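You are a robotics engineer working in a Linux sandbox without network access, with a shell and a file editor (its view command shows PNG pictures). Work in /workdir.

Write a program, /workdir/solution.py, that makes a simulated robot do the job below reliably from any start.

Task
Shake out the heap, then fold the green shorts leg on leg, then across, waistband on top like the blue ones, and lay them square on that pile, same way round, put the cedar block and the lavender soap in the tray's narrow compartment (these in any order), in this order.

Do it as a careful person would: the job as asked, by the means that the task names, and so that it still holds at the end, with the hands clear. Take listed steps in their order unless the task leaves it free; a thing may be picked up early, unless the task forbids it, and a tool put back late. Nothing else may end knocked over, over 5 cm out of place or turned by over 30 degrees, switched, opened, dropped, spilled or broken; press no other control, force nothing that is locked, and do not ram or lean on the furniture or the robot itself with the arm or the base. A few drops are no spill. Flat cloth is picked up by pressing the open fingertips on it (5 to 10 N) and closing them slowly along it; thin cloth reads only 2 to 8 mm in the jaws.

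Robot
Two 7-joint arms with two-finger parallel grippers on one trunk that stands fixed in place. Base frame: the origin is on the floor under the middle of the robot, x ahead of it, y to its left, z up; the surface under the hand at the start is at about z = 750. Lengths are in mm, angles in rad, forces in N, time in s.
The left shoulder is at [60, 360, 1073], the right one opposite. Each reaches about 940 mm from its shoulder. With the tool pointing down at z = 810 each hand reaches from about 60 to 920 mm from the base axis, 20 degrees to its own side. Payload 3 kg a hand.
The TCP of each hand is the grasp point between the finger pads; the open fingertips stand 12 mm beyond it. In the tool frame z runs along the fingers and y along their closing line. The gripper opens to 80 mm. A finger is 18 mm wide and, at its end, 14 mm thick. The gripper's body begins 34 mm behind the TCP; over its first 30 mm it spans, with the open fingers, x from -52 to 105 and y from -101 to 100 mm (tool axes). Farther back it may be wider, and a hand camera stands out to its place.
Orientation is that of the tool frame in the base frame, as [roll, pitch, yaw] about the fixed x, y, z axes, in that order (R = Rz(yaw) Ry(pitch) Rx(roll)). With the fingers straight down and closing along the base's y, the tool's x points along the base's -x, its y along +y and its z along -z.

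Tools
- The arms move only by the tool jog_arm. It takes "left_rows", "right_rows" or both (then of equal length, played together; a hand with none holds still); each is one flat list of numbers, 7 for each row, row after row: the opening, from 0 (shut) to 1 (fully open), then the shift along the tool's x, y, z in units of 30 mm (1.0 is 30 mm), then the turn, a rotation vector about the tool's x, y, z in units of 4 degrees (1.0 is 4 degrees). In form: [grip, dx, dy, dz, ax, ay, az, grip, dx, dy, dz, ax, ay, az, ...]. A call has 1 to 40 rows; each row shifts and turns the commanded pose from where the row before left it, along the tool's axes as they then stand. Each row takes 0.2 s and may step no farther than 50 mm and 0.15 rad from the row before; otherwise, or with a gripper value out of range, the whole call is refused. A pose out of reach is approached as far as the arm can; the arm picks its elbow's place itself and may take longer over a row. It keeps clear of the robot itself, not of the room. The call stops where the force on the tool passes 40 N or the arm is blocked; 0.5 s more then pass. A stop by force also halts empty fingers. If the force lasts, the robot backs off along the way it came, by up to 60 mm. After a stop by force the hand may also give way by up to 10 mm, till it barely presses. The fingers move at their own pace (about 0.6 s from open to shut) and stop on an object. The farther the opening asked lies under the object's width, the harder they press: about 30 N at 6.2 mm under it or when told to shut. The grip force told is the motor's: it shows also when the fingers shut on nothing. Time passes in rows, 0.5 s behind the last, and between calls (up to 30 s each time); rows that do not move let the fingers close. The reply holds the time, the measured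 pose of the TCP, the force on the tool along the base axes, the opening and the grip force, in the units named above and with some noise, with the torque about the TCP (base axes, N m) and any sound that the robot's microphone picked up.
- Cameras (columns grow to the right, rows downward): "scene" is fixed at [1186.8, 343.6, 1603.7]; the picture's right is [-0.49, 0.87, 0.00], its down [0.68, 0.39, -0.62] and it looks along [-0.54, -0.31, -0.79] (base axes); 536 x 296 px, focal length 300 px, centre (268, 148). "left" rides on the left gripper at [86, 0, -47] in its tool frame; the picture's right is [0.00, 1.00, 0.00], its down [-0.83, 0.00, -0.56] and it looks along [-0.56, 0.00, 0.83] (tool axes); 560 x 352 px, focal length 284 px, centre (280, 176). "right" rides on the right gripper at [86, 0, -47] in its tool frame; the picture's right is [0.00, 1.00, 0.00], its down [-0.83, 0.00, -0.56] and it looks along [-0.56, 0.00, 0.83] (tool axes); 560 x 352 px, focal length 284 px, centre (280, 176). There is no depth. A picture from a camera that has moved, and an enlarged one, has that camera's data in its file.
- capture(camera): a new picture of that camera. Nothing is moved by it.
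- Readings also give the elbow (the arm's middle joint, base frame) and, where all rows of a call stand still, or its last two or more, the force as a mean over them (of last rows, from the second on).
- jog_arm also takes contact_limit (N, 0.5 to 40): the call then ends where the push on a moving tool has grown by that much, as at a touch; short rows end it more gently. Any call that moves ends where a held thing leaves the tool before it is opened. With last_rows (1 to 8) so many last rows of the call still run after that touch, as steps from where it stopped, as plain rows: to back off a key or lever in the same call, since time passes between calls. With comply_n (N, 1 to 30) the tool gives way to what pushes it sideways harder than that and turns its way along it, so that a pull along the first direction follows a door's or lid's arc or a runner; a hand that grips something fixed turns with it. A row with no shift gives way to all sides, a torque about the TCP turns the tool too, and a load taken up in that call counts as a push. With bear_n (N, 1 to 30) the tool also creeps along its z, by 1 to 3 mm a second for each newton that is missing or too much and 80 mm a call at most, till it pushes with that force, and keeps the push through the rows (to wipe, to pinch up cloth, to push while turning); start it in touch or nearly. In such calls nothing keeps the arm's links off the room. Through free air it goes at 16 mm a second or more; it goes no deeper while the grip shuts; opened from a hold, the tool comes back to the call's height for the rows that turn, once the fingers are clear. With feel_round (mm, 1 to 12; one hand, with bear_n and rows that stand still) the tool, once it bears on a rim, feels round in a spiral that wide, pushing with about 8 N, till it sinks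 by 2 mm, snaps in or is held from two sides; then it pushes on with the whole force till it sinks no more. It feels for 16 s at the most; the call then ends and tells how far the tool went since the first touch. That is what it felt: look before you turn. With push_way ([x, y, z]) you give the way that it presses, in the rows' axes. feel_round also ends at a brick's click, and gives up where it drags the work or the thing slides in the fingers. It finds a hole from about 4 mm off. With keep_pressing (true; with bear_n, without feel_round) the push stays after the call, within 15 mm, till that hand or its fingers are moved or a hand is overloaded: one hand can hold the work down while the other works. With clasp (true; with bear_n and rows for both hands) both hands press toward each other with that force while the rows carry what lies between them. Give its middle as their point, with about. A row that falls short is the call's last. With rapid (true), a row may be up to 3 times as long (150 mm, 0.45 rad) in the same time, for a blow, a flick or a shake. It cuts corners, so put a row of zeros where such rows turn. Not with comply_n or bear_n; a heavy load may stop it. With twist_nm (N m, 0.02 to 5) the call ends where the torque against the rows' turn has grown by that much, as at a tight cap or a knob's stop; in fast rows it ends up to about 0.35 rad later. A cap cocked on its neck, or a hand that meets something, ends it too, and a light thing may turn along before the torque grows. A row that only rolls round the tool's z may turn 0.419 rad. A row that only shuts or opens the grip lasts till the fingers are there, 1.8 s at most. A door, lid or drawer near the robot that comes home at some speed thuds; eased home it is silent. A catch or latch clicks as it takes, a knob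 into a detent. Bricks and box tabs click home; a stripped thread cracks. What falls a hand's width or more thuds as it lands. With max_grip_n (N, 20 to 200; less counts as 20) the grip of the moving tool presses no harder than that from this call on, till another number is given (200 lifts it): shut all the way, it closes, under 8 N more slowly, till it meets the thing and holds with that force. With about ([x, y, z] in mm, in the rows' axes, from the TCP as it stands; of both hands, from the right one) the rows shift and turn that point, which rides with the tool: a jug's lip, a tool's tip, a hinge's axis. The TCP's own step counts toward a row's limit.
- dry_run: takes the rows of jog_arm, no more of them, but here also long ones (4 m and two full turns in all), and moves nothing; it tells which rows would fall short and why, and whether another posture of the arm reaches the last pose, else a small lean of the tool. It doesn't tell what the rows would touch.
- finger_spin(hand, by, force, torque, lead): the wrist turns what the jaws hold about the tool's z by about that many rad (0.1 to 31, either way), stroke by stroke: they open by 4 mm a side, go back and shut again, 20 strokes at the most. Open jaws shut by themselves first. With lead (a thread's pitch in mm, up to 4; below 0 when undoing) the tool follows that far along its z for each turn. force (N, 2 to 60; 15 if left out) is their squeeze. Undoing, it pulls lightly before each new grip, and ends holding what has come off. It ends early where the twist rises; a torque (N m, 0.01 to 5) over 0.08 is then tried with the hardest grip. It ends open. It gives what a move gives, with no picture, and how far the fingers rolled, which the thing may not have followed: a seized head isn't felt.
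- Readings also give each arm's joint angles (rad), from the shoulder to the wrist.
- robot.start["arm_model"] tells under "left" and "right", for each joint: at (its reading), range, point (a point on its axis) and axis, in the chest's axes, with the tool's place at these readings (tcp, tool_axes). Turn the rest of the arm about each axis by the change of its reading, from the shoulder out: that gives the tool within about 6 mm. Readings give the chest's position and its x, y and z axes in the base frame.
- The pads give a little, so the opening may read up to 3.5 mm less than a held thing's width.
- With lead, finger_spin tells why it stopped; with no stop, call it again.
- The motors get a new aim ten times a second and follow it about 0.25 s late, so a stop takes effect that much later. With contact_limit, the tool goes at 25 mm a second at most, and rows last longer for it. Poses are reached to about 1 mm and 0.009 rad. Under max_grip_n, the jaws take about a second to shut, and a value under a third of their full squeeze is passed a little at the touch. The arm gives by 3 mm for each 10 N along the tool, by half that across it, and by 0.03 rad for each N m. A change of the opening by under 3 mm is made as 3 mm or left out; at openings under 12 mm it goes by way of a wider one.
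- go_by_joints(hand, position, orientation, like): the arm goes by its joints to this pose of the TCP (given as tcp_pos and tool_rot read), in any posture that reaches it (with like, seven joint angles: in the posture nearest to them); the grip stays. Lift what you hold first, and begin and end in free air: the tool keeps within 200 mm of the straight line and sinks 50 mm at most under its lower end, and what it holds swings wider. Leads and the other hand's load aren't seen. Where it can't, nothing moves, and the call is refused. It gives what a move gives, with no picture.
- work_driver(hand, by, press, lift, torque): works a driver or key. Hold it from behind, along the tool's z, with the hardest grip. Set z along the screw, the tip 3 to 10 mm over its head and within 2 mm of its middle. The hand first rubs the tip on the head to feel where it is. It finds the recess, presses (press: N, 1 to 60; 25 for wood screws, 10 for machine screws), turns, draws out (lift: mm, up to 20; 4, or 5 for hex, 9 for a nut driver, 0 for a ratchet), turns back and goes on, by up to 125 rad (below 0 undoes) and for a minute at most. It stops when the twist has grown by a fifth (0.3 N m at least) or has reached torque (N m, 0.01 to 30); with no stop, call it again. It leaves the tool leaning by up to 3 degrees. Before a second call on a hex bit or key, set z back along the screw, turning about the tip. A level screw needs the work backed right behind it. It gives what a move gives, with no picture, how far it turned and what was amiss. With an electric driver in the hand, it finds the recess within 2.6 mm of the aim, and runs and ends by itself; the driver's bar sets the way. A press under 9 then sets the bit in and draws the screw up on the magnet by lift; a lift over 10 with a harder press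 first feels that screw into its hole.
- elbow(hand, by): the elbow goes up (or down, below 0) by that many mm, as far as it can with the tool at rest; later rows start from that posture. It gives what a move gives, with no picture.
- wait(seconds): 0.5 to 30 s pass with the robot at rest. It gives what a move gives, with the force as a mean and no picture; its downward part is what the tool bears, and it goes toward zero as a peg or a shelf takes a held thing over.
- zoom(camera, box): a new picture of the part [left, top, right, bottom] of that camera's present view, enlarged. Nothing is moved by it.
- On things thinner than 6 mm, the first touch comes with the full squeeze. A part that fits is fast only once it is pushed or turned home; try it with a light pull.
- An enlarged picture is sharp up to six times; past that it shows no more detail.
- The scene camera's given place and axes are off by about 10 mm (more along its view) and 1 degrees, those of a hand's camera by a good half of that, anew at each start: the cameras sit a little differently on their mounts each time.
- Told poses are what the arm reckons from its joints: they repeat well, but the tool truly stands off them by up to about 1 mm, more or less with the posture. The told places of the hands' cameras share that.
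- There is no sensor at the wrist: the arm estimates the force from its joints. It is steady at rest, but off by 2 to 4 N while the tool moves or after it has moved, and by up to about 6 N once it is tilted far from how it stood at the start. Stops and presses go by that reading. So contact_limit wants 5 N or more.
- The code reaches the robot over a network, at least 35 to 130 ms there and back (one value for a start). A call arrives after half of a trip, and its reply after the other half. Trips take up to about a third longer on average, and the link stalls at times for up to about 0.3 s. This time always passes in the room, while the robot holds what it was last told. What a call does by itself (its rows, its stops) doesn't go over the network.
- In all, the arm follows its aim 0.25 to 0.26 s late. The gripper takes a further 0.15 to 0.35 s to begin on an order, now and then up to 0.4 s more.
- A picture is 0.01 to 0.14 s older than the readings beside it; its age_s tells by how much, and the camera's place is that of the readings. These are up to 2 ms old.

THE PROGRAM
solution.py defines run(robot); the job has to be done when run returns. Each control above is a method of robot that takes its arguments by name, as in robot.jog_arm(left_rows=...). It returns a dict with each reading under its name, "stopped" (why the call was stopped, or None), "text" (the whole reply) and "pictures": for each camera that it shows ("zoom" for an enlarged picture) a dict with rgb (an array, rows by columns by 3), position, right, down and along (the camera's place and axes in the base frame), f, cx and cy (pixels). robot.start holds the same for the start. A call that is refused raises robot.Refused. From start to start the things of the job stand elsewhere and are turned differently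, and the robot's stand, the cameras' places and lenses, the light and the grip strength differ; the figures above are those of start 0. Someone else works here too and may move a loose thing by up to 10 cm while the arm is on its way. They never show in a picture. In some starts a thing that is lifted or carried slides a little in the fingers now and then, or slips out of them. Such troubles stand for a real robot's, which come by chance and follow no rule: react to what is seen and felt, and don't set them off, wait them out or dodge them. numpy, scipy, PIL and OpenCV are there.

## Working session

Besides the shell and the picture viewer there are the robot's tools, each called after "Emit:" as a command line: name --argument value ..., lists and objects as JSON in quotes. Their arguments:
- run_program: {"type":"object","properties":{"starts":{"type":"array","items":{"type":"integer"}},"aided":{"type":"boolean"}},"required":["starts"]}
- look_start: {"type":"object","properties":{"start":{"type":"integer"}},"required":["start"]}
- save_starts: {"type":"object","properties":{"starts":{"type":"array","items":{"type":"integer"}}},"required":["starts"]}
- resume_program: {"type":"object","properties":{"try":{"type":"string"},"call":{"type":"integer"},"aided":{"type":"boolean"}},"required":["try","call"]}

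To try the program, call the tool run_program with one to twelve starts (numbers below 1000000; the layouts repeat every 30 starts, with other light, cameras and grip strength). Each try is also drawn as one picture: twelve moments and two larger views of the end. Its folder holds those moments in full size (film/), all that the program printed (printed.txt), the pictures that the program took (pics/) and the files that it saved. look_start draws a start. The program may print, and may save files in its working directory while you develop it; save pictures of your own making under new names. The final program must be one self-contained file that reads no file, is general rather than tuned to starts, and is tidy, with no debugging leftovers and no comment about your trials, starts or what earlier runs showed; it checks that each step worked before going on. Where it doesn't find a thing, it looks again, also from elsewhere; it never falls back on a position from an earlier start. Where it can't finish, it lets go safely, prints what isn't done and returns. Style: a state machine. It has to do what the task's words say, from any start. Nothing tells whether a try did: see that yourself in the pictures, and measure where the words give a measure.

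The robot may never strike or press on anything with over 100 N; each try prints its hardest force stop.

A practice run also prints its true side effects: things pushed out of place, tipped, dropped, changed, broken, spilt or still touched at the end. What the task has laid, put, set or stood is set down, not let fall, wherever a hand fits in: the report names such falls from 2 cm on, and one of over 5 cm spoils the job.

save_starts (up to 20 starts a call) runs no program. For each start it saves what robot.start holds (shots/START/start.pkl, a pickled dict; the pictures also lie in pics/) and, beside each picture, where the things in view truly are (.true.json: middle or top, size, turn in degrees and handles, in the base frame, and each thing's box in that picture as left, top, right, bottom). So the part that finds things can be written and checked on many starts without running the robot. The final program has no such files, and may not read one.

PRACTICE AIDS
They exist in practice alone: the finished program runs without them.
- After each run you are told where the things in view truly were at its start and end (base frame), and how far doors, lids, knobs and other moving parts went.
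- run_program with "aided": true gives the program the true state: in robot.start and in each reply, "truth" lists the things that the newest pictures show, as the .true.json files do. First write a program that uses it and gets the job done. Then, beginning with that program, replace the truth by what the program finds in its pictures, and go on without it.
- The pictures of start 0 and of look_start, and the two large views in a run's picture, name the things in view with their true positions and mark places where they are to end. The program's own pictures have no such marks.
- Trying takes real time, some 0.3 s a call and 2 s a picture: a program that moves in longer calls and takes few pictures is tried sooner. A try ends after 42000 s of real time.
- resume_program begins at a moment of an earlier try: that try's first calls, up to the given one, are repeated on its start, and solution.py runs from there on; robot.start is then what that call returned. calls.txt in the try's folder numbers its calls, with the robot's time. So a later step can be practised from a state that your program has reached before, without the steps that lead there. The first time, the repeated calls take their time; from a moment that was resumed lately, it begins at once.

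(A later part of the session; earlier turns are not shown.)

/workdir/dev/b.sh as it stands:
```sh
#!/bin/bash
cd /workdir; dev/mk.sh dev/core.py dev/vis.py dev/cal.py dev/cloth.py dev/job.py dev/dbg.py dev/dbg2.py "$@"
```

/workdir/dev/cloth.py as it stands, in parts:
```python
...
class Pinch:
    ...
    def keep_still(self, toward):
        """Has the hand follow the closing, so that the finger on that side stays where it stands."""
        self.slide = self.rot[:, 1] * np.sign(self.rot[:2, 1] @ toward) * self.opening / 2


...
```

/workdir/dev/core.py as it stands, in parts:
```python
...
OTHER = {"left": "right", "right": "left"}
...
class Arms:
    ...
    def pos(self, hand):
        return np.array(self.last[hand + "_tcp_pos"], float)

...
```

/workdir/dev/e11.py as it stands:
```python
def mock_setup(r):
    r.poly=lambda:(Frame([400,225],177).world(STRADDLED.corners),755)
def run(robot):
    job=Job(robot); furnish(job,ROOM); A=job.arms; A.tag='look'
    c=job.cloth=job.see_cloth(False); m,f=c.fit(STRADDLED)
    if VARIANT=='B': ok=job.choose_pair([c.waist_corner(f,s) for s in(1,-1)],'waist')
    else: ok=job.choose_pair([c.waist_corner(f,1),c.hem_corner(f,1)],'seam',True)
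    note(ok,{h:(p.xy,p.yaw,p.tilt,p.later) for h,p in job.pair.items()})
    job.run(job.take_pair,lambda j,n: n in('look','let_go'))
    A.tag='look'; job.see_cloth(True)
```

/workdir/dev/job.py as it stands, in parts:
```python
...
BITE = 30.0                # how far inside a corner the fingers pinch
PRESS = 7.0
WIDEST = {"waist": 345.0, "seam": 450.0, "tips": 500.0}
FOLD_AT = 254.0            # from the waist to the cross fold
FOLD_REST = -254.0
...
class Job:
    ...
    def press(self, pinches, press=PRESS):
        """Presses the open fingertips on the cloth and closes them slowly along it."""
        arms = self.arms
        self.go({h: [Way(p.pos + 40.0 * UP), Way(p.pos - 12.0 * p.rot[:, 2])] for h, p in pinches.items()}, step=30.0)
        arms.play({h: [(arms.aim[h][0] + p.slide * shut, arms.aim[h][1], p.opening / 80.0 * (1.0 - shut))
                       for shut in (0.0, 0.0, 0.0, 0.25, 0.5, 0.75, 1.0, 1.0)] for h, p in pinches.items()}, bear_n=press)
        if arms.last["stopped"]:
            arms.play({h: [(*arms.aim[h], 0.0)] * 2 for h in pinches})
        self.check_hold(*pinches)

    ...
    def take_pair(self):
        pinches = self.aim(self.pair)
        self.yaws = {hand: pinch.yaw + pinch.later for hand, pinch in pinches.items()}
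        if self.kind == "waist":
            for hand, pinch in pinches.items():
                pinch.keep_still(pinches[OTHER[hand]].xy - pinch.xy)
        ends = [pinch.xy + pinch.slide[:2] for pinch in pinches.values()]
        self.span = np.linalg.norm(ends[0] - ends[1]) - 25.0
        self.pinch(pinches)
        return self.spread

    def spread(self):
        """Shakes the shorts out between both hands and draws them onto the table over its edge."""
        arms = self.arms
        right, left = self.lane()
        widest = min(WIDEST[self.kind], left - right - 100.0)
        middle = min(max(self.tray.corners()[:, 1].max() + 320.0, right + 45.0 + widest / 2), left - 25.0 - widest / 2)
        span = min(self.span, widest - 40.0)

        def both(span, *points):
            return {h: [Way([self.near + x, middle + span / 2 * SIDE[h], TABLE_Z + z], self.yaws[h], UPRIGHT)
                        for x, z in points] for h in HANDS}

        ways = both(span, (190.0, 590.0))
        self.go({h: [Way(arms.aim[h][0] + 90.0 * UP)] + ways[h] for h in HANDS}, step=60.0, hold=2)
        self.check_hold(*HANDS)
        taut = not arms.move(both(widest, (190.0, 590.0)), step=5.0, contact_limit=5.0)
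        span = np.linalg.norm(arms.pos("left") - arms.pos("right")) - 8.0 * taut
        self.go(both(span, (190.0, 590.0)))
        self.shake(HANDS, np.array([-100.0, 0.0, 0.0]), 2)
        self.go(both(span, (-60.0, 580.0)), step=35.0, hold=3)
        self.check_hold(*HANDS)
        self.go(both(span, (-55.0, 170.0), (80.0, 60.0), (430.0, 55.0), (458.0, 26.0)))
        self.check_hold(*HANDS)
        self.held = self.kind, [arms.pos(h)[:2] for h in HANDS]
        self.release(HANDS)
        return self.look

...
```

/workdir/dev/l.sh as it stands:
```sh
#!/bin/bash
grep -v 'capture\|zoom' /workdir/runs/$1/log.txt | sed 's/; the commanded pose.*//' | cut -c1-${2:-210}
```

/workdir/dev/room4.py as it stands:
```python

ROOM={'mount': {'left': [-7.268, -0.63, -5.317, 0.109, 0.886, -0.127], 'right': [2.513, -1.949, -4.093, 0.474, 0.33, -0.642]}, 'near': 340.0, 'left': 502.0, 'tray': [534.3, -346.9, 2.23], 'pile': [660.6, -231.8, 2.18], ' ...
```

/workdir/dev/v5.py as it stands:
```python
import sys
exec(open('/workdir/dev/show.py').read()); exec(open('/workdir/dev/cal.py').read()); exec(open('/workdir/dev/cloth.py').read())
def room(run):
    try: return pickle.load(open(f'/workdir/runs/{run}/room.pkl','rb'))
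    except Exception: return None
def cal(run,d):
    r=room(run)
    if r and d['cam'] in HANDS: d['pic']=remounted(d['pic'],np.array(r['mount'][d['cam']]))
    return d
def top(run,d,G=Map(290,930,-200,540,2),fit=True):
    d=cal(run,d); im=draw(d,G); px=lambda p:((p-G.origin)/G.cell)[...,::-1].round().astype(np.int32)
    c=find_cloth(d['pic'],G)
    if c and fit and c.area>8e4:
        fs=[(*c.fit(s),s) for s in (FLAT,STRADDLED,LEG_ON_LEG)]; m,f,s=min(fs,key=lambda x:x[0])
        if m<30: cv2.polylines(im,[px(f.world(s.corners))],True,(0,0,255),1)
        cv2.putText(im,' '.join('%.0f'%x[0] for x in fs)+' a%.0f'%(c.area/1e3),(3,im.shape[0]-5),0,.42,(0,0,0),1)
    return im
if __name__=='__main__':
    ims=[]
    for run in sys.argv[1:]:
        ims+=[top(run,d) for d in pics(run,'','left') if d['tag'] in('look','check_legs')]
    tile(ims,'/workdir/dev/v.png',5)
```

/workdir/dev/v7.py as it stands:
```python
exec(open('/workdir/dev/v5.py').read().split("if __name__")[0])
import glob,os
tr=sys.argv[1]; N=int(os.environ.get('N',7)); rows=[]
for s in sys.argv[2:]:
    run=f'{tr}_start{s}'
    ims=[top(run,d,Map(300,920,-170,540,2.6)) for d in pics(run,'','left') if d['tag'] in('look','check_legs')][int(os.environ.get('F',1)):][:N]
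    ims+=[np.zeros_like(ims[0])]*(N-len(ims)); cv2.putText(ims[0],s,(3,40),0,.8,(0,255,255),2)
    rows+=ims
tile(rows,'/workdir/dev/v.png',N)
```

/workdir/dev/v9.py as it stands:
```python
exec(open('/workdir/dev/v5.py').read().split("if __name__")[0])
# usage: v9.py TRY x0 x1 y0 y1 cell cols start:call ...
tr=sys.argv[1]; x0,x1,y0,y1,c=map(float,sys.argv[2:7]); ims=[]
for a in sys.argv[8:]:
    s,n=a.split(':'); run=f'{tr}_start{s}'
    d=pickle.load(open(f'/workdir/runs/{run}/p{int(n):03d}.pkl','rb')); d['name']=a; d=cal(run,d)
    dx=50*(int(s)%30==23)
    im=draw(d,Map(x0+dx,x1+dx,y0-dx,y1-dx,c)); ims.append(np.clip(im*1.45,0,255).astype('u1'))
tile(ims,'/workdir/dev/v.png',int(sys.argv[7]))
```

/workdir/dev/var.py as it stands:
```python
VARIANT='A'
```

```bash
cd /workdir; dev/l.sh 017_start4 190 | sed 's/ [0-9]*r\]/]/'; N=2 F=0 python3 dev/v7.py 017 4; python3 dev/v9.py 017 280 920 -170 560 1.2 1 4:$(ls runs/017_start4/p*.pkl | tail -1 | sed 's/.*p0*\([0-9]*\).pkl/\1/')
```

```text
[1 85.2s] look L(451 188 1265) g79.9 f(1 -1 -0) R(534 -342 1127) g79.5 f(-0 2 2) | 840 -81 756 / 775 451 793 / 437 427 759 / 406 67 767 / 415 246 752 0.67 818.0 
  # True {'left': (array([430.3,  84.7]), np.float64(39.71258736211195), array([0., 0.]), -174.7125873621119), 'right': (array([821.1, -56.5]), np.float64(149.78756831505876), array([ 21.6, 
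[3 88.1s] take_pair L(452 106 917) g75.8 f(0 -3 -0) R(778 -51 916) g75.5 f(-2 -1 1) | 840 -81 756 / 775 451 793 / 437 427 759 / 406 67 767 / 415 246 752 0.67 818.0 
  # aim left [407.2  65.5] [406.   65.1] [0.8 0.6]
  # aim right [836.  -82.5] [842.4 -79.5] [-0.7  0.8]
[6 89.4s] take_pair L(424 82 838) g75.8 f(-2 -4 1) R(819 -54 839) g75.5 f(-1 -0 0) | 840 -81 756 / 775 451 793 / 437 427 759 / 406 67 767 / 415 246 752 0.67 818.0 
[7 90.7s] take_pair L(423 82 774) g75.8 f(-0 -3 0) R(815 -52 776) g75.5 f(-1 0 1) | 840 -81 756 / 775 451 793 / 437 427 759 / 406 66 767 / 415 246 752 0.67 818.0 
[8 95.1s] take_pair L(424 81 765) g4.1 f(4 -3 7) R(819 -54 767) g4.1 f(-4 -1 6) | 846 -74 755 / 773 447 793 / 436 425 759 / 406 68 766 / 415 236 752 0.64 818.0 
[9 98.7s] spread L(531 395 1337) g3.3 f(0 -5 -2) R(530 2 1336) g4.1 f(-1 3 -1) | 554 -10 1311 / 506 220 752 / 589 433 1006 / 549 408 1338 / 557 424 1176 0.13 1353.0 
[10 99.9s] spread L(532 398 1338) g3.3 f(1 -8 -1) R(530 -2 1335) g4.1 f(-1 4 -2) | 554 -14 1310 / 504 132 753 / 613 411 1008 / 549 411 1338 / 570 421 1178 0.12 1352.0 stopped in row 3 (
[11 100.6s] spread L(530 397 1339) g3.3 f(2 -6 -2) R(530 3 1340) g4.1 f(-0 2 -2) | 554 -9 1315 / 479 159 752 / 577 462 1014 / 548 410 1340 / 537 442 1181 0.13 1357.0 
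[12 103.4s] spread L(531 396 1340) g3.3 f(0 -6 -2) R(530 2 1341) g4.1 f(-1 4 -1) | 555 -9 1316 / 657 209 762 / 699 315 1056 / 548 409 1340 / 627 376 1208 0.25 1358.0 
[13 106.2s] spread L(281 396 1330) g3.3 f(1 -4 -2) R(280 2 1331) g4.1 f(-0 3 -0) | 305 -9 1306 / 303 138 738 / 359 400 999 / 298 409 1330 / 321 413 1169 0.14 1348.0 
[14 112.1s] spread L(798 400 776) g3.3 f(-2 -7 -0) R(800 6 779) g4.1 f(-2 3 0) | 829 -3 759 / 335 158 621 / 496 513 761 / 815 414 777 / 666 456 752 0.75 794.0 
[15 113.3s] spread L(798 401 775) g36.3 f(-2 -4 -2) R(800 4 779) g35.9 f(-2 2 -1) | 821 -12 768 / 338 157 621 / 496 513 761 / 809 411 782 / 666 456 752 0.78 791.0 
[16 117.2s] look L(672 194 1260) g79.9 f(-1 -4 -2) R(537 -340 1127) g79.9 f(-1 2 0) | 820 -30 752 / 332 158 621 / 496 513 761 / 828 404 762 / 666 456 752 0.81 778.0 
```

View /workdir/dev/v.png

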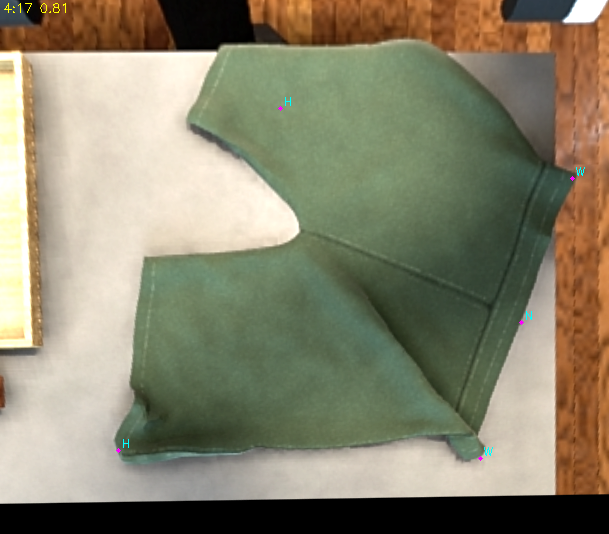

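```bash
cd /workdir && python3 - <<'E'
s=open('dev/job.py').read()
s=s.replace('''        if self.kind == "waist":
            for hand, pinch in pinches.items():
                pinch.keep_still(pinches[OTHER[hand]].xy - pinch.xy)
''','')
s=s.replace('''        span = np.linalg.norm(arms.pos("left") - arms.pos("right")) - 8.0 * taut
''','''        span = np.linalg.norm(arms.pos("left") - arms.pos("right")) + taut * STRETCH[self.kind]
''')
s=s.replace('''PRESS = 7.0
''','''PRESS = 7.0
STRETCH = {"waist": 16.0, "seam": -8.0, "tips": -8.0}
''')
s=s.replace("0.75, 1.0, 1.0)]","0.75, 1.0)]")
open('dev/job.py','w').write(s)
E
cat > dev/w.sh <<'E'
#!/bin/bash
# last look of the newest single run
cd /workdir; r=$(ls runs | tail -1); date; dev/l.sh $r ${W:-150} | sed 's/ [0-9]*r\]/]/' | tail -${T:-11}
python3 dev/v9.py ${r%%_*} 300 900 -150 520 1.1 1 ${r##*start}:$(ls runs/$r/p*.pkl | tail -1 | sed 's/.*p0*\([0-9]*\).pkl/\1/')
E
chmod +x dev/w.sh; echo "VARIANT='B'" > dev/var.py; dev/b.sh dev/room4.py dev/var.py dev/e11.py
```

```text
(no output)
```

Emit:
resume_program --try "015_start4" --call 42 --aided true

```text
start 4: the program ran to its end; ended at 121 s after 17 calls; force stops 0; side effects: none; picture: runs/018_start4/film.png
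truly, at the start (base frame, mm): green shorts middle [576.0, 117.0, 781.0], its own corners (two of the hem, then the upper outer ends) [[530.0, 158.0, 751.0], [550.0, 50.0, 751.0], [561.0, 39.0, 783.0], [470.0, 115.0, 752.0]], the middle of its top edge [610.0, 37.0, 807.0], 22% lying open; cedar block middle [753.0, -202.0, 761.0], turned -86.0 degrees; tray's narrow compartment top [528.0, -178.0, 756.0], turned -88.0 degrees; lavender soap middle [777.0, -324.0, 762.0], turned -96.0 degrees; folded blue shorts middle [537.0, -391.0, 780.0], turned -87.0 degrees; pine linen tray middle [534.0, -347.0, 762.0], turned -88.0 degrees; folded blue shorts middle [522.0, -402.0, 764.0], turned -89.0 degrees
truly, at the end (base frame, mm): green shorts middle [609.0, 197.0, 756.0], its own corners (two of the hem, then the upper outer ends) [[381.0, -95.0, 763.0], [365.0, 402.0, 763.0], [835.0, 374.0, 776.0], [825.0, 27.0, 776.0]], the middle of its top edge [820.0, 183.0, 760.0], 79% lying open; cedar block middle [753.0, -202.0, 761.0], turned -86.0 degrees; tray's narrow compartment top [528.0, -178.0, 756.0], turned -88.0 degrees; lavender soap middle [777.0, -324.0, 762.0], turned -96.0 degrees; folded blue shorts middle [537.0, -391.0, 780.0], turned -87.0 degrees; folded blue shorts middle [522.0, -402.0, 764.0], turned -89.0 degrees; pine linen tray middle [534.0, -347.0, 762.0], turned -88.0 degrees
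```

```bash
cd /workdir && dev/w.sh
```

```text
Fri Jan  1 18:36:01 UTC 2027
[6 89.6s] take_pair L(451 400 837) g75.8 f(-1 -2 1) R(430 84 838) g75.5 f(-1 1 2) | 840 -81 756 / 775 451 793 / 437 427 759 / 406 67 767 / 415 246
[7 90.9s] take_pair L(451 401 774) g75.8 f(-1 -2 -0) R(430 84 774) g75.5 f(0 -0 1) | 840 -81 756 / 775 451 793 / 437 428 758 / 406 67 767 / 415 24
[8 99.0s] take_pair L(451 400 766) g4.1 f(2 -0 7) R(430 84 766) g8.1 f(1 1 6) | 834 -81 759 / 759 450 793 / 428 419 761 / 407 70 765 / 410 238 75
[9 102.2s] spread L(533 346 1336) g3.7 f(-1 -5 -4) R(532 55 1336) g3.3 f(-0 0 0) | 548 18 873 / 588 334 880 / 546 370 1331 / 554 44 1336 / 514 19
[10 103.4s] spread L(534 349 1336) g3.7 f(-0 -5 -2) R(532 52 1337) g3.3 f(-2 3 -1) | 502 19 873 / 591 355 881 / 544 372 1331 / 554 41 1336 / 516 
[11 104.2s] spread L(530 354 1340) g3.7 f(-1 -10 -2) R(529 45 1339) g3.3 f(1 8 -2) | 535 -7 878 / 581 349 890 / 539 376 1334 / 551 35 1339 / 514 
[12 106.8s] spread L(531 354 1340) g3.7 f(0 -10 -2) R(531 44 1339) g3.3 f(-1 7 -1) | 683 5 903 / 759 388 956 / 537 375 1333 / 552 33 1339 / 515 1
[13 109.6s] spread L(281 356 1330) g3.7 f(1 -13 -2) R(280 43 1331) g3.3 f(-0 9 -1) | 245 15 865 / 306 340 876 / 287 377 1323 / 302 32 1330 / 264 
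[14 115.8s] spread L(797 354 778) g3.3 f(-1 -7 2) R(796 43 778) g3.3 f(-3 3 2) | 381 -95 763 / 366 402 763 / 804 374 771 / 817 32 782 / 778 185 7
[15 118.0s] spread L(798 352 779) g35.5 f(1 -3 -3) R(796 42 778) g36.3 f(-1 0 -1) | 381 -95 763 / 365 402 763 / 789 377 767 / 801 28 775 / 793 18
[16 120.8s] look L(670 192 1262) g79.5 f(0 -2 -1) R(536 -341 1128) g79.9 f(1 2 1) | 381 -95 763 / 365 402 763 / 835 374 776 / 825 27 776 / 820 18
```

View /workdir/dev/v.png

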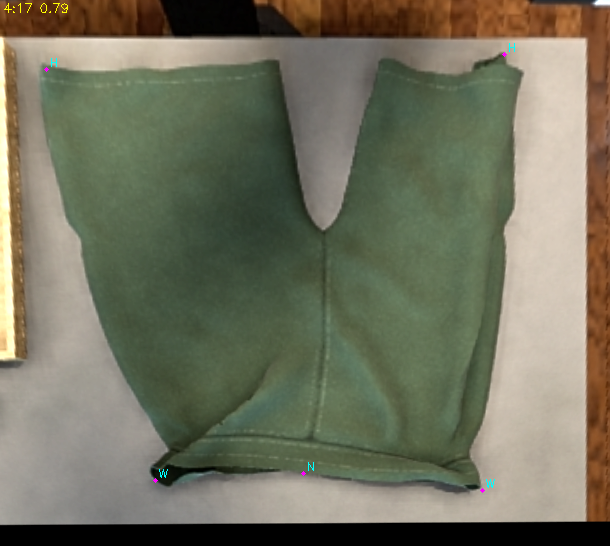

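```bash
cd /workdir; wc -l dev/core.py dev/vis.py dev/cal.py dev/cloth.py dev/job.py dev/dbg.py dev/dbg2.py; cat dev/core.py
```

```text
  273 dev/core.py
  173 dev/vis.py
   70 dev/cal.py
  217 dev/cloth.py
  530 dev/job.py
   32 dev/dbg.py
   30 dev/dbg2.py
 1325 total
import cv2
import numpy as np
from scipy import ndimage, optimize
from scipy.spatial import cKDTree
from scipy.spatial.transform import Rotation

HANDS = ("left", "right")
SIDE = {"left": 1.0, "right": -1.0}
OTHER = {"left": "right", "right": "left"}
SHOULDER = {"left": np.array([60.0, 360.0, 1073.0]), "right": np.array([60.0, -360.0, 1073.0])}
TABLE_Z = 750.0
TIP = 12.0                 # the fingertips stand this far beyond the TCP
WRIST_BACK = 207.0         # from the TCP back to the wrist, along the tool
WRIST_OFFSET = 88.0        # from the tool's axis to the wrist's centre
WRIST_REACH = 695.0        # shoulder to wrist centre, with a margin
WRIST_NEAR = 275.0         # the same with the elbow folded
CAMERA_AT = np.array([86.0, 0.0, -47.0])
CAMERA_AXES = np.array([[0.0, 1.0, 0.0], [-0.8268, 0.0, -0.5625], [-0.5625, 0.0, 0.8268]]).T
BODY = np.array([[x, y, -34.0] for x in (-52, 0, 45) for y in (-100, -50, 0, 50, 100)]
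                + [[105.0, y, -34.0] for y in (-25, 25)])
UP = np.array([0.0, 0.0, 1.0])
UPRIGHT = np.zeros(2)

TRAY = np.array([340.0, 440.0, 24.0])
TRAY_FLOOR = 6.0
NARROW_AT = 169.0          # from the tray's middle to that of its narrow compartment
NARROW = np.array([324.0, 86.0, 24.0])
PILE_Z = TABLE_Z + 36.0
FOLDED = np.array([265.0, 285.0])
BLOCKS = {"cedar block": ("cedar", (70.0, 40.0, 22.0)), "lavender soap": ("soap", (66.0, 42.0, 24.0))}


# ---------------------------------------------------------------- geometry

def unit(v):
    v = np.asarray(v, float)
    return v / max(np.linalg.norm(v), 1e-9)


def heading(v):
    return float(np.degrees(np.arctan2(v[1], v[0])))


def direction(degrees):
    return np.array([np.cos(np.radians(degrees)), np.sin(np.radians(degrees))])


def wrap(degrees, period=360.0):
    return (degrees + period / 2) % period - period / 2


def left_of(v):
    return np.array([-v[1], v[0]])


def at(xy, z):
    return np.array([xy[0], xy[1], z], float)


def turn(axis, degrees):
    return Rotation.from_rotvec(unit(axis) * np.radians(degrees)).as_matrix()


def down(yaw):
    """Fingers down. At yaw 0 they close along y and the camera is on the robot's side."""
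    return turn(UP, yaw) @ np.diag([-1.0, 1.0, -1.0])


def tip_toward(rot, way, degrees):
    """Swings the fingers toward a level direction."""
    return turn([way[1], -way[0], 0.0], degrees) @ rot


def wrist_state(hand, pos, rot):
    """Distance from the shoulder to the wrist's centre, and the roll of the last joint."""
    back = SHOULDER[hand] - (pos - WRIST_BACK * rot[:, 2])
    inward = unit(back - rot[:, 2] * (back @ rot[:, 2]))
    roll = np.degrees(np.arctan2(-np.cross(inward, rot[:, 0]) @ rot[:, 2], inward @ rot[:, 0]))
    return np.linalg.norm(back - WRIST_OFFSET * inward), wrap(SIDE[hand] * roll + 45.0) - 45.0


def within_reach(hand, pos, rot):
    """The orientation, leaned outward or inward just as far as it takes to reach the position."""
    outward = unit((pos - SHOULDER[hand])[:2])
    if wrist_state(hand, pos, rot)[0] < WRIST_NEAR:
        outward = -outward
    best = None
    for lean in np.arange(0.0, 71.0, 1.0):
        leaned = tip_toward(rot, outward, lean)
        stretch = wrist_state(hand, pos, leaned)[0]
        excess = max(stretch - WRIST_REACH, WRIST_NEAR - stretch)
        if excess <= 0.0:
            return leaned
        if best is None or excess < best[0]:
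            best = excess, leaned
    return best[1]


def lowest_height(rot):
    """How low the TCP may go with the gripper's body still well clear of the table."""
    return TABLE_Z + 14.0 - (BODY @ rot.T)[:, 2].min()


def camera_pose(eye, target, yaw):
    """Tool pose that puts a hand's camera at the eye, looking at the target."""
    along = unit(np.asarray(target, float) - eye)
    right = at(direction(yaw + 90.0), 0.0)
    right = unit(right - along * (right @ along))
    rot = np.stack([right, np.cross(along, right), along], 1) @ CAMERA_AXES.T
    rot = Rotation.from_matrix(rot).as_matrix()
    return np.asarray(eye, float) - rot @ CAMERA_AT, rot


def project(pic, points):
    rel = np.asarray(points, float) - pic["position"]
    depth = np.maximum(rel @ pic["along"], 1.0)
    return np.stack([pic["cx"] + pic["f"] * (rel @ pic["right"]) / depth,
                     pic["cy"] + pic["f"] * (rel @ pic["down"]) / depth], -1)


def unproject(pic, pixels, z):
    pixels = np.asarray(pixels, float)
    ray = ((pixels[..., :1] - pic["cx"]) * pic["right"]
           + (pixels[..., 1:] - pic["cy"]) * pic["down"]) / pic["f"] + pic["along"]
    return pic["position"] + ray * ((z - pic["position"][2]) / ray[..., 2:])


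# ---------------------------------------------------------------- the arms

class Way:
    """A waypoint of one hand. What is left out stays as it was."""

    def __init__(self, pos=None, yaw=None, tilt=None, grip=None):
        self.pos, self.yaw, self.tilt, self.grip = pos, yaw, tilt, grip


def tilt_toward(way, degrees):
    """A tilt: the level vector toward which the fingers swing, as long as the angle."""
    return unit(way[:2]) * degrees


def orientation(yaw, tilt):
    angle = np.linalg.norm(tilt)
    return tip_toward(down(yaw), tilt, angle) if angle > 1e-6 else down(yaw)


def yaw_and_tilt(hand, pos, rot):
    """Splits an orientation into a tilt and the yaw on the wrist's own side of its limits."""
    angle = np.degrees(np.arccos(np.clip(-rot[2, 2], -1.0, 1.0)))
    tilt = tilt_toward(rot[:2, 2], angle)
    upright = tip_toward(rot, tilt, -angle) if angle > 1e-6 else rot
    return wrist_yaw(hand, pos, heading(-upright[:2, 0])), tilt


def wrist_yaw(hand, pos, yaw):
    middle = heading(pos - SHOULDER[hand]) - 45.0 * SIDE[hand]
    return middle + wrap(yaw - middle)


class Arms:
    """Both arms, moved through waypoints in the base frame."""

    def __init__(self, robot):
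        self.robot = robot
        self.last = robot.start
        self.grip = {h: self.gap(h) / 80.0 if self.gap(h) > 15.0 else 0.0 for h in HANDS}
        self.grip = {h: min(g, 1.0) for h, g in self.grip.items()}
        self.aim = {h: (self.pos(h), self.rot(h)) for h in HANDS}
        self.wish = {h: yaw_and_tilt(h, *self.aim[h]) for h in HANDS}

    def pos(self, hand):
        return np.array(self.last[hand + "_tcp_pos"], float)

    def rot(self, hand):
        return Rotation.from_euler("xyz", self.last[hand + "_tool_rot"]).as_matrix()

    def gap(self, hand):
        return float(self.last[hand + "_finger_gap"])

    def force(self, hand):
        return np.array(self.last[hand + "_force"], float)

    def call(self, name, **arguments):
        reply = getattr(self.robot, name)(**arguments)
        if "left_tcp_pos" in reply:
            self.last = reply
        return reply

    def picture(self, camera):
        return self.call("capture", camera=camera)["pictures"][camera]

    def zoom(self, camera, box):
        return self.call("zoom", camera=camera, box=[int(v) for v in box])["pictures"]["zoom"]

    def rows(self, hand, track):
        pos, rot = self.aim[hand]
        rows = []
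        for next_pos, next_rot, grip in track:
            shift = rot.T @ (next_pos - pos) / 30.0
            spin = Rotation.from_matrix(rot.T @ next_rot).as_rotvec() / np.radians(4.0)
            rows += [float(v) for v in (grip, *shift, *spin)]
            pos, rot = next_pos, next_rot
        return rows

    def play(self, tracks, **options):
        """Plays tracks of (position, orientation, grip). True if all hands got to their ends."""
        length = len(next(iter(tracks.values())))
        for first in range(0, length, 40):
            parts = {h: track[first:first + 40] for h, track in tracks.items()}
            reply = self.call("jog_arm", **{h + "_rows": self.rows(h, p) for h, p in parts.items()},
                              **options)
            arrived = not reply["stopped"]
            for hand, part in parts.items():
                pos, rot, self.grip[hand] = part[-1]
                there = (np.linalg.norm(self.pos(hand) - pos) < 12.0
                         and Rotation.from_matrix(rot.T @ self.rot(hand)).magnitude() < 0.08)
                if there and not reply["stopped"] and "bear_n" not in options:
                    self.aim[hand] = pos, rot
                else:
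                    self.aim[hand] = self.pos(hand), self.rot(hand)
                    if not there and "bear_n" not in options:
                        self.wish[hand] = yaw_and_tilt(hand, *self.aim[hand])
                        arrived = False
            if not arrived:
                return False
        return True

    def plan(self, ways, step, spin):
        state = {h: (self.aim[h][0], *self.wish[h], self.grip[h]) for h in ways}
        tracks = {h: [] for h in ways}
        for leg in zip(*ways.values()):
            goal = {h: tuple(old if new is None else new for old, new in
                             zip(state[h], (w.pos, w.yaw, w.tilt, w.grip))) for h, w in zip(ways, leg)}
            before = {h: tracks[h][-1][1] if tracks[h] else self.aim[h][1] for h in ways}
            count = max(max(np.linalg.norm(np.asarray(goal[h][0]) - state[h][0]) / step,
                            np.hypot(goal[h][1] - state[h][1],
                                     np.linalg.norm(goal[h][2] - state[h][2])) / spin)
                        for h in ways)
            count = max(int(np.ceil(count - 1e-6)), 1)
            samples = {h: [self.sample(h, state[h], goal[h], (i + 1) / count) for i in range(count)]
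                       for h in ways}
            for i in range(count):
                swing = max(np.degrees(Rotation.from_matrix(before[h].T @ samples[h][i][1]).magnitude())
                            for h in ways)
                pieces = max(int(np.ceil(swing / (spin + 0.3))), 1)
                for h in ways:
                    start = tracks[h][-1][0] if tracks[h] else self.aim[h][0]
                    pos, rot, grip = samples[h][i]
                    twist = Rotation.from_matrix(before[h].T @ rot).as_rotvec()
                    tracks[h] += [(start + (pos - start) * t,
                                   before[h] @ Rotation.from_rotvec(twist * t).as_matrix(), grip)
                                  for t in np.arange(1, pieces + 1) / pieces]
                    before[h] = rot
            state = goal
        for h in ways:
            self.wish[h] = state[h][1], np.asarray(state[h][2], float)
        return tracks

    @staticmethod
    def sample(hand, start, goal, t):
        pos, yaw, tilt = (a + (np.asarray(b, float) - a) * t for a, b in zip(start[:3], goal[:3]))
        rot = within_reach(hand, pos, orientation(yaw, tilt))
        return at(pos, max(pos[2], lowest_height(rot))), rot, goal[3]

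    def move(self, ways, step=48.0, hold=0, **options):
        """Moves the named hands together, each through its own list of waypoints."""
        ways = {h: w if isinstance(w, list) else [w] for h, w in ways.items()}
        longest = max(len(w) for w in ways.values())
        ways = {h: w + [Way()] * (longest - len(w)) for h, w in ways.items()}
        if step > 49.0:
            options["rapid"] = True
        tracks = self.plan(ways, step, 17.0 if step > 49.0 else 8.0)
        return self.play({h: t + t[-1:] * hold for h, t in tracks.items()}, **options)
```

```bash
cd /workdir; cat dev/vis.py dev/cal.py
```

```text
# ---------------------------------------------------------------- seeing

class Map:
    """A grid on a level plane; rows run along x, columns along y."""

    def __init__(self, x0, x1, y0, y1, cell):
        self.origin, self.cell = np.array([x0, y0], float), float(cell)
        self.xy = np.stack(np.meshgrid(np.arange(x0, x1, cell), np.arange(y0, y1, cell), indexing="ij"), -1)

    def view(self, pic, layer, z, outside=0.0):
        """A layer of the picture as it lies on the plane at height z."""
        points = np.concatenate([self.xy, np.full(self.xy.shape[:2] + (1,), z)], -1)
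        pixels = (project(pic, points) - 0.5).astype(np.float32)
        return cv2.remap(layer, pixels[..., 0], pixels[..., 1], cv2.INTER_LINEAR,
                         borderMode=cv2.BORDER_CONSTANT, borderValue=outside)

    def outline(self, mask):
        contours = cv2.findContours(mask.astype(np.uint8), cv2.RETR_EXTERNAL, cv2.CHAIN_APPROX_NONE)[0]
        return self.origin + max(contours, key=cv2.contourArea)[:, 0, ::-1] * self.cell

    def area(self, mask):
        return mask.sum() * self.cell ** 2

    def opened(self, mask, width):
        size = int(width / self.cell) | 1
        return cv2.morphologyEx(mask.astype(np.uint8), cv2.MORPH_OPEN, np.ones((size, size), np.uint8)) > 0


class Frame:
    """A place and a heading on the table."""

    def __init__(self, origin, yaw):
        self.origin, self.yaw = np.array(origin[:2], float), float(yaw)
        self.axes = np.stack([direction(yaw), direction(yaw + 90.0)])

    def world(self, local):
        return self.origin + np.asarray(local, float) @ self.axes

    def local(self, world):
        return (np.asarray(world, float)[..., :2] - self.origin) @ self.axes.T


class Box(Frame):
    """A box that stands on the table; its size is along its heading, across it and up."""

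    def __init__(self, origin, yaw, size):
        super().__init__(origin, yaw)
        self.size = np.array(size, float)

    def corners(self):
        return self.world(np.array([[1, 1], [-1, 1], [-1, -1], [1, -1]]) * self.size[:2] / 2)

    def distance(self, points):
        return np.linalg.norm(np.maximum(abs(self.local(points)) - self.size[:2] / 2, 0.0), axis=-1)


def colours(pic):
    """Log ratios green/red and green/blue, and log brightness, each relative to the grey table."""
    logs = np.log(cv2.GaussianBlur(pic["rgb"].astype(np.float32), (0, 0), 0.7) + 6.0)
    layers = np.dstack([logs[..., 1] - logs[..., 0], logs[..., 1] - logs[..., 2], logs[..., 1]])
    some = layers[::4, ::4].reshape(-1, 3)
    grey = some[(abs(some[:, 0] + 0.02) < 0.1) & (abs(some[:, 1] - 0.06) < 0.12) & (some[:, 2] > 4.4)]
    table = np.median(grey, 0) if len(grey) > 200 else np.array([-0.02, 0.07, 5.0])
    return layers - table.astype(np.float32)


def likeness(pic, stuff):
    """Above zero where the picture has that stuff's colour, in warm light or in cool."""
    red, blue, light = np.moveaxis(colours(pic), -1, 0)
    green, warm = 0.6 * red + 0.4 * blue, blue - red
    tests = {"green": (green - 0.07, red + 0.01),
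             "blue": (-warm - 0.17, -0.3 - light, 0.03 - green),
             "pine": (warm + 0.35 * light - 0.15,),
             "cedar": (warm - 0.25, warm + 0.3 * light - 0.24, 0.01 - green, light + 2.2),
             "soap": (-green - 0.06, 0.14 - warm, light + 1.4),
             "table": (0.38 - warm, light + 1.15)}
    return np.min(tests[stuff], 0)


def largest(mask):
    labels, count = ndimage.label(mask)
    if count == 0:
        return mask
    return labels == 1 + np.argmax(np.bincount(labels.ravel())[1:])


def coloured(grid, pic, stuff, z, margin=0.0):
    return grid.opened(grid.view(pic, likeness(pic, stuff), z, -1.0) > margin, 5.0)


def cloth_mask(grid, pic, z):
    return ndimage.binary_fill_holes(largest(coloured(grid, pic, "green", z)))


def rectangle(points):
    """The smallest rectangle round the points, headed within 45 degrees of the base's x."""
    yaw = wrap(cv2.minAreaRect(points.astype(np.float32))[2], 90.0)
    frame = Frame([0.0, 0.0], yaw)
    low, high = frame.local(points).min(0), frame.local(points).max(0)
    return Box(frame.world((low + high) / 2), yaw, [*(high - low), 0.0])


def find_table(pic):
    """The x of the table's near edge and the y of its left edge."""
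    grid = Map(220, 900, -100, 760, 2)
    top = largest(grid.opened(coloured(grid, pic, "table", TABLE_Z), 30.0))
    if grid.area(top) < 1e5:
        return None
    near = np.percentile(np.argmax(top, 0)[top.sum(0) > 100], 25)
    left = np.percentile((top.shape[1] - np.argmax(top[:, ::-1], 1))[top.sum(1) > 100], 75)
    return grid.origin + np.array([near, left]) * grid.cell


def find_tray(pic, near):
    """Fits the tray's rim to the outline of the wood and of what lies in it."""
    grid = Map(near + 4, near + 620, -820, 60, 1.5)
    z = TABLE_Z + TRAY[2]
    wood = grid.view(pic, likeness(pic, "pine"), z, -1.0) > 0
    parts = wood | coloured(grid, pic, "blue", z) | coloured(grid, pic, "green", z)
    filled = largest(grid.opened(ndimage.binary_fill_holes(~grid.opened(~parts, 10.0)), 20.0))
    core = largest(grid.opened(filled, 190.0))
    if grid.area(core) < 0.5 * TRAY[0] * TRAY[1]:
        return None
    outline, guess = grid.outline(filled)[::2], rectangle(grid.outline(core))

    def misfit(pose):
        return (abs(Frame(pose[:2], pose[2]).local(outline)) - TRAY[:2] / 2 - pose[3]).max(1)

    pose = np.array([*guess.origin, guess.yaw, 0.0])
    for scale in (6.0, 2.0):
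        pose = optimize.least_squares(misfit, pose, loss="cauchy", f_scale=scale).x
    tray = Box(pose[:2], pose[2], TRAY)
    rim = tray.local(outline[abs(misfit(pose)) < 4.0]) / (TRAY[:2] / 2)
    sides = np.concatenate([(rim > 0.95).sum(0), (rim < -0.95).sum(0)]) * 2 * grid.cell
    return tray if sides.min() > 90.0 and sides.sum() > 1.3 * TRAY[:2].sum() and abs(pose[3]) < 8.0 else None


def find_pile(pic, tray):
    """The top pair's frame: at the corner of its waistband and its middle fold, x toward the waistband."""
    grid = Map(tray.origin[0] - 220, tray.origin[0] + 220, tray.origin[1] - 270, tray.origin[1] + 270, 1)
    blue = largest(coloured(grid, pic, "blue", PILE_Z) & (tray.distance(grid.xy) == 0))
    if grid.area(blue) < 0.6 * FOLDED[0] * FOLDED[1]:
        return None
    seen = rectangle(grid.outline(blue))
    return Frame(seen.world(seen.size[:2] / 2), seen.yaw)


def find_block(pic, name, grid, allowed, floor=TABLE_Z, tolerance=6.0):
    """Fits the block's box to each patch of its colour and returns the best fit, if it is good."""
    size = np.array(BLOCKS[name][1])
    patches = []
    for margin in (0.0, 0.025):
        labels, count = ndimage.label(coloured(grid, pic, BLOCKS[name][0], floor + size[2], margin) & allowed)
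        areas = np.bincount(labels.ravel()) * grid.cell ** 2 / (size[0] * size[1])
        patches += [labels == n for n in range(1, count + 1) if 0.6 < areas[n] < 2.6]
    ways = np.stack([direction(a) for a in range(0, 360, 10)], 1)
    eye, shrink = pic["position"][:2], 1.0 - size[2] / (pic["position"][2] - floor)
    best = (tolerance, None)
    for patch in patches:
        outline = grid.outline(patch)
        extent = (outline @ ways).max(0)

        def misfit(pose):
            top = Box(pose[:2], pose[2], size).corners()
            return (np.vstack([top, eye + (top - eye) * shrink]) @ ways).max(0) - 1.0 - extent

        for yaw in (0.0, 45.0, 90.0, 135.0):
            fit = optimize.least_squares(misfit, [*outline.mean(0), yaw], loss="soft_l1", f_scale=2.0)
            if np.std(fit.fun) + 0.4 * abs(np.mean(fit.fun)) < best[0]:
                best = np.std(fit.fun) + 0.4 * abs(np.mean(fit.fun)), Box(fit.x[:2], fit.x[2], size)
    return best[1]


def remounted(pic, error):
    """The picture with its camera shifted (mm) and turned (degrees) in the camera's own axes."""
    axes = np.stack([pic["right"], pic["down"], pic["along"]], 1).astype(float)
    turned = axes @ Rotation.from_rotvec(np.radians(error[3:])).as_matrix()
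    return dict(pic, position=pic["position"] + axes @ error[:3],
                right=turned[:, 0], down=turned[:, 1], along=turned[:, 2])


def rays(pic, pixels):
    ways = unproject(pic, pixels, TABLE_Z) - pic["position"]
    return ways / np.linalg.norm(ways, axis=-1, keepdims=True)


def common_marks(first, second):
    """Pixels of the same marks in two pictures, matched in their views from above."""
    grid = Map(330, 960, -680, 380, 1.5)
    views, seen = [], True
    for pic in (first, second):
        light = np.log(pic["rgb"].astype(np.float32).mean(2) + 15.0)
        clear = np.ones_like(light)
        clear[int(0.82 * len(clear)):] = 0.0
        view = grid.view(pic, light, TABLE_Z + 15.0)
        views.append(cv2.GaussianBlur(view, (0, 0), 1.0) - cv2.GaussianBlur(view, (0, 0), 6.0))
        seen = seen & (grid.view(pic, clear, TABLE_Z + 15.0) > 0.99)
    half, search = 10, 20
    seen = ndimage.binary_erosion(seen, np.ones((1, 2 * half + 15)))
    seen = ndimage.binary_erosion(seen, np.ones((2 * half + 15, 1)))
    seen[:half + search], seen[-half - search - 1:] = False, False
    seen[:, :half + search], seen[:, -half - search - 1:] = False, False
    spots = cv2.goodFeaturesToTrack(views[0], 250, 0.004, 9, mask=seen.astype(np.uint8), blockSize=9)
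    pairs = []
    for col, row in [] if spots is None else spots[:, 0].astype(int):
        patch, field = (view[row - r:row + r + 1, col - r:col + r + 1]
                        for view, r in zip(views, (half, half + search)))
        score = cv2.matchTemplate(field, patch, cv2.TM_CCOEFF_NORMED)
        i, j = np.unravel_index(np.argmax(score), score.shape)
        if score[i, j] < 0.75 or min(i, j) < 3 or max(i, j) > 2 * search - 3:
            continue
        rivals = score.copy()
        rivals[i - 3:i + 4, j - 3:j + 4] = -1.0
        if rivals.max() < score[i, j] - 0.06:
            peak = [k + 0.5 * (a - c) / (a - 2 * b + c) for k, (a, b, c) in
                    ((i, score[i - 1:i + 2, j]), (j, score[i, j - 1:j + 2]))]
            pairs.append([(row, col), np.add((row - search, col - search), peak)])
    xy = grid.origin + np.reshape(pairs, (-1, 2, 2)) * grid.cell
    points = np.concatenate([xy, np.full((len(xy), 2, 1), TABLE_Z + 15.0)], 2)
    return project(first, points[:, 0]), project(second, points[:, 1])


def mount_errors(views):
    """How each hand's camera sits off its told place: rays to the same mark have to meet."""
    links = [(a, b, *common_marks(views[a][1], views[b][1]))
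             for a in range(len(views)) for b in range(a)]
    spread = np.tile([4.0, 4.0, 4.0, 0.5, 0.5, 0.5], 2)

    def misfit(errors):
        pics = [remounted(pic, errors.reshape(2, 6)[HANDS.index(hand)]) for hand, pic in views]
        misses = [errors / spread]
        for a, b, here, there in links:
            normal = np.cross(rays(pics[a], here), rays(pics[b], there))
            normal /= np.maximum(np.linalg.norm(normal, axis=1, keepdims=True), 0.05)
            misses.append(normal @ (pics[a]["position"] - pics[b]["position"]))
        return np.concatenate(misses)

    errors = np.zeros(12)
    for scale in (5.0, 1.0):
        errors = optimize.least_squares(misfit, errors, loss="cauchy", f_scale=scale, x_scale=spread).x
    return dict(zip(HANDS, errors.reshape(2, 6)))
```

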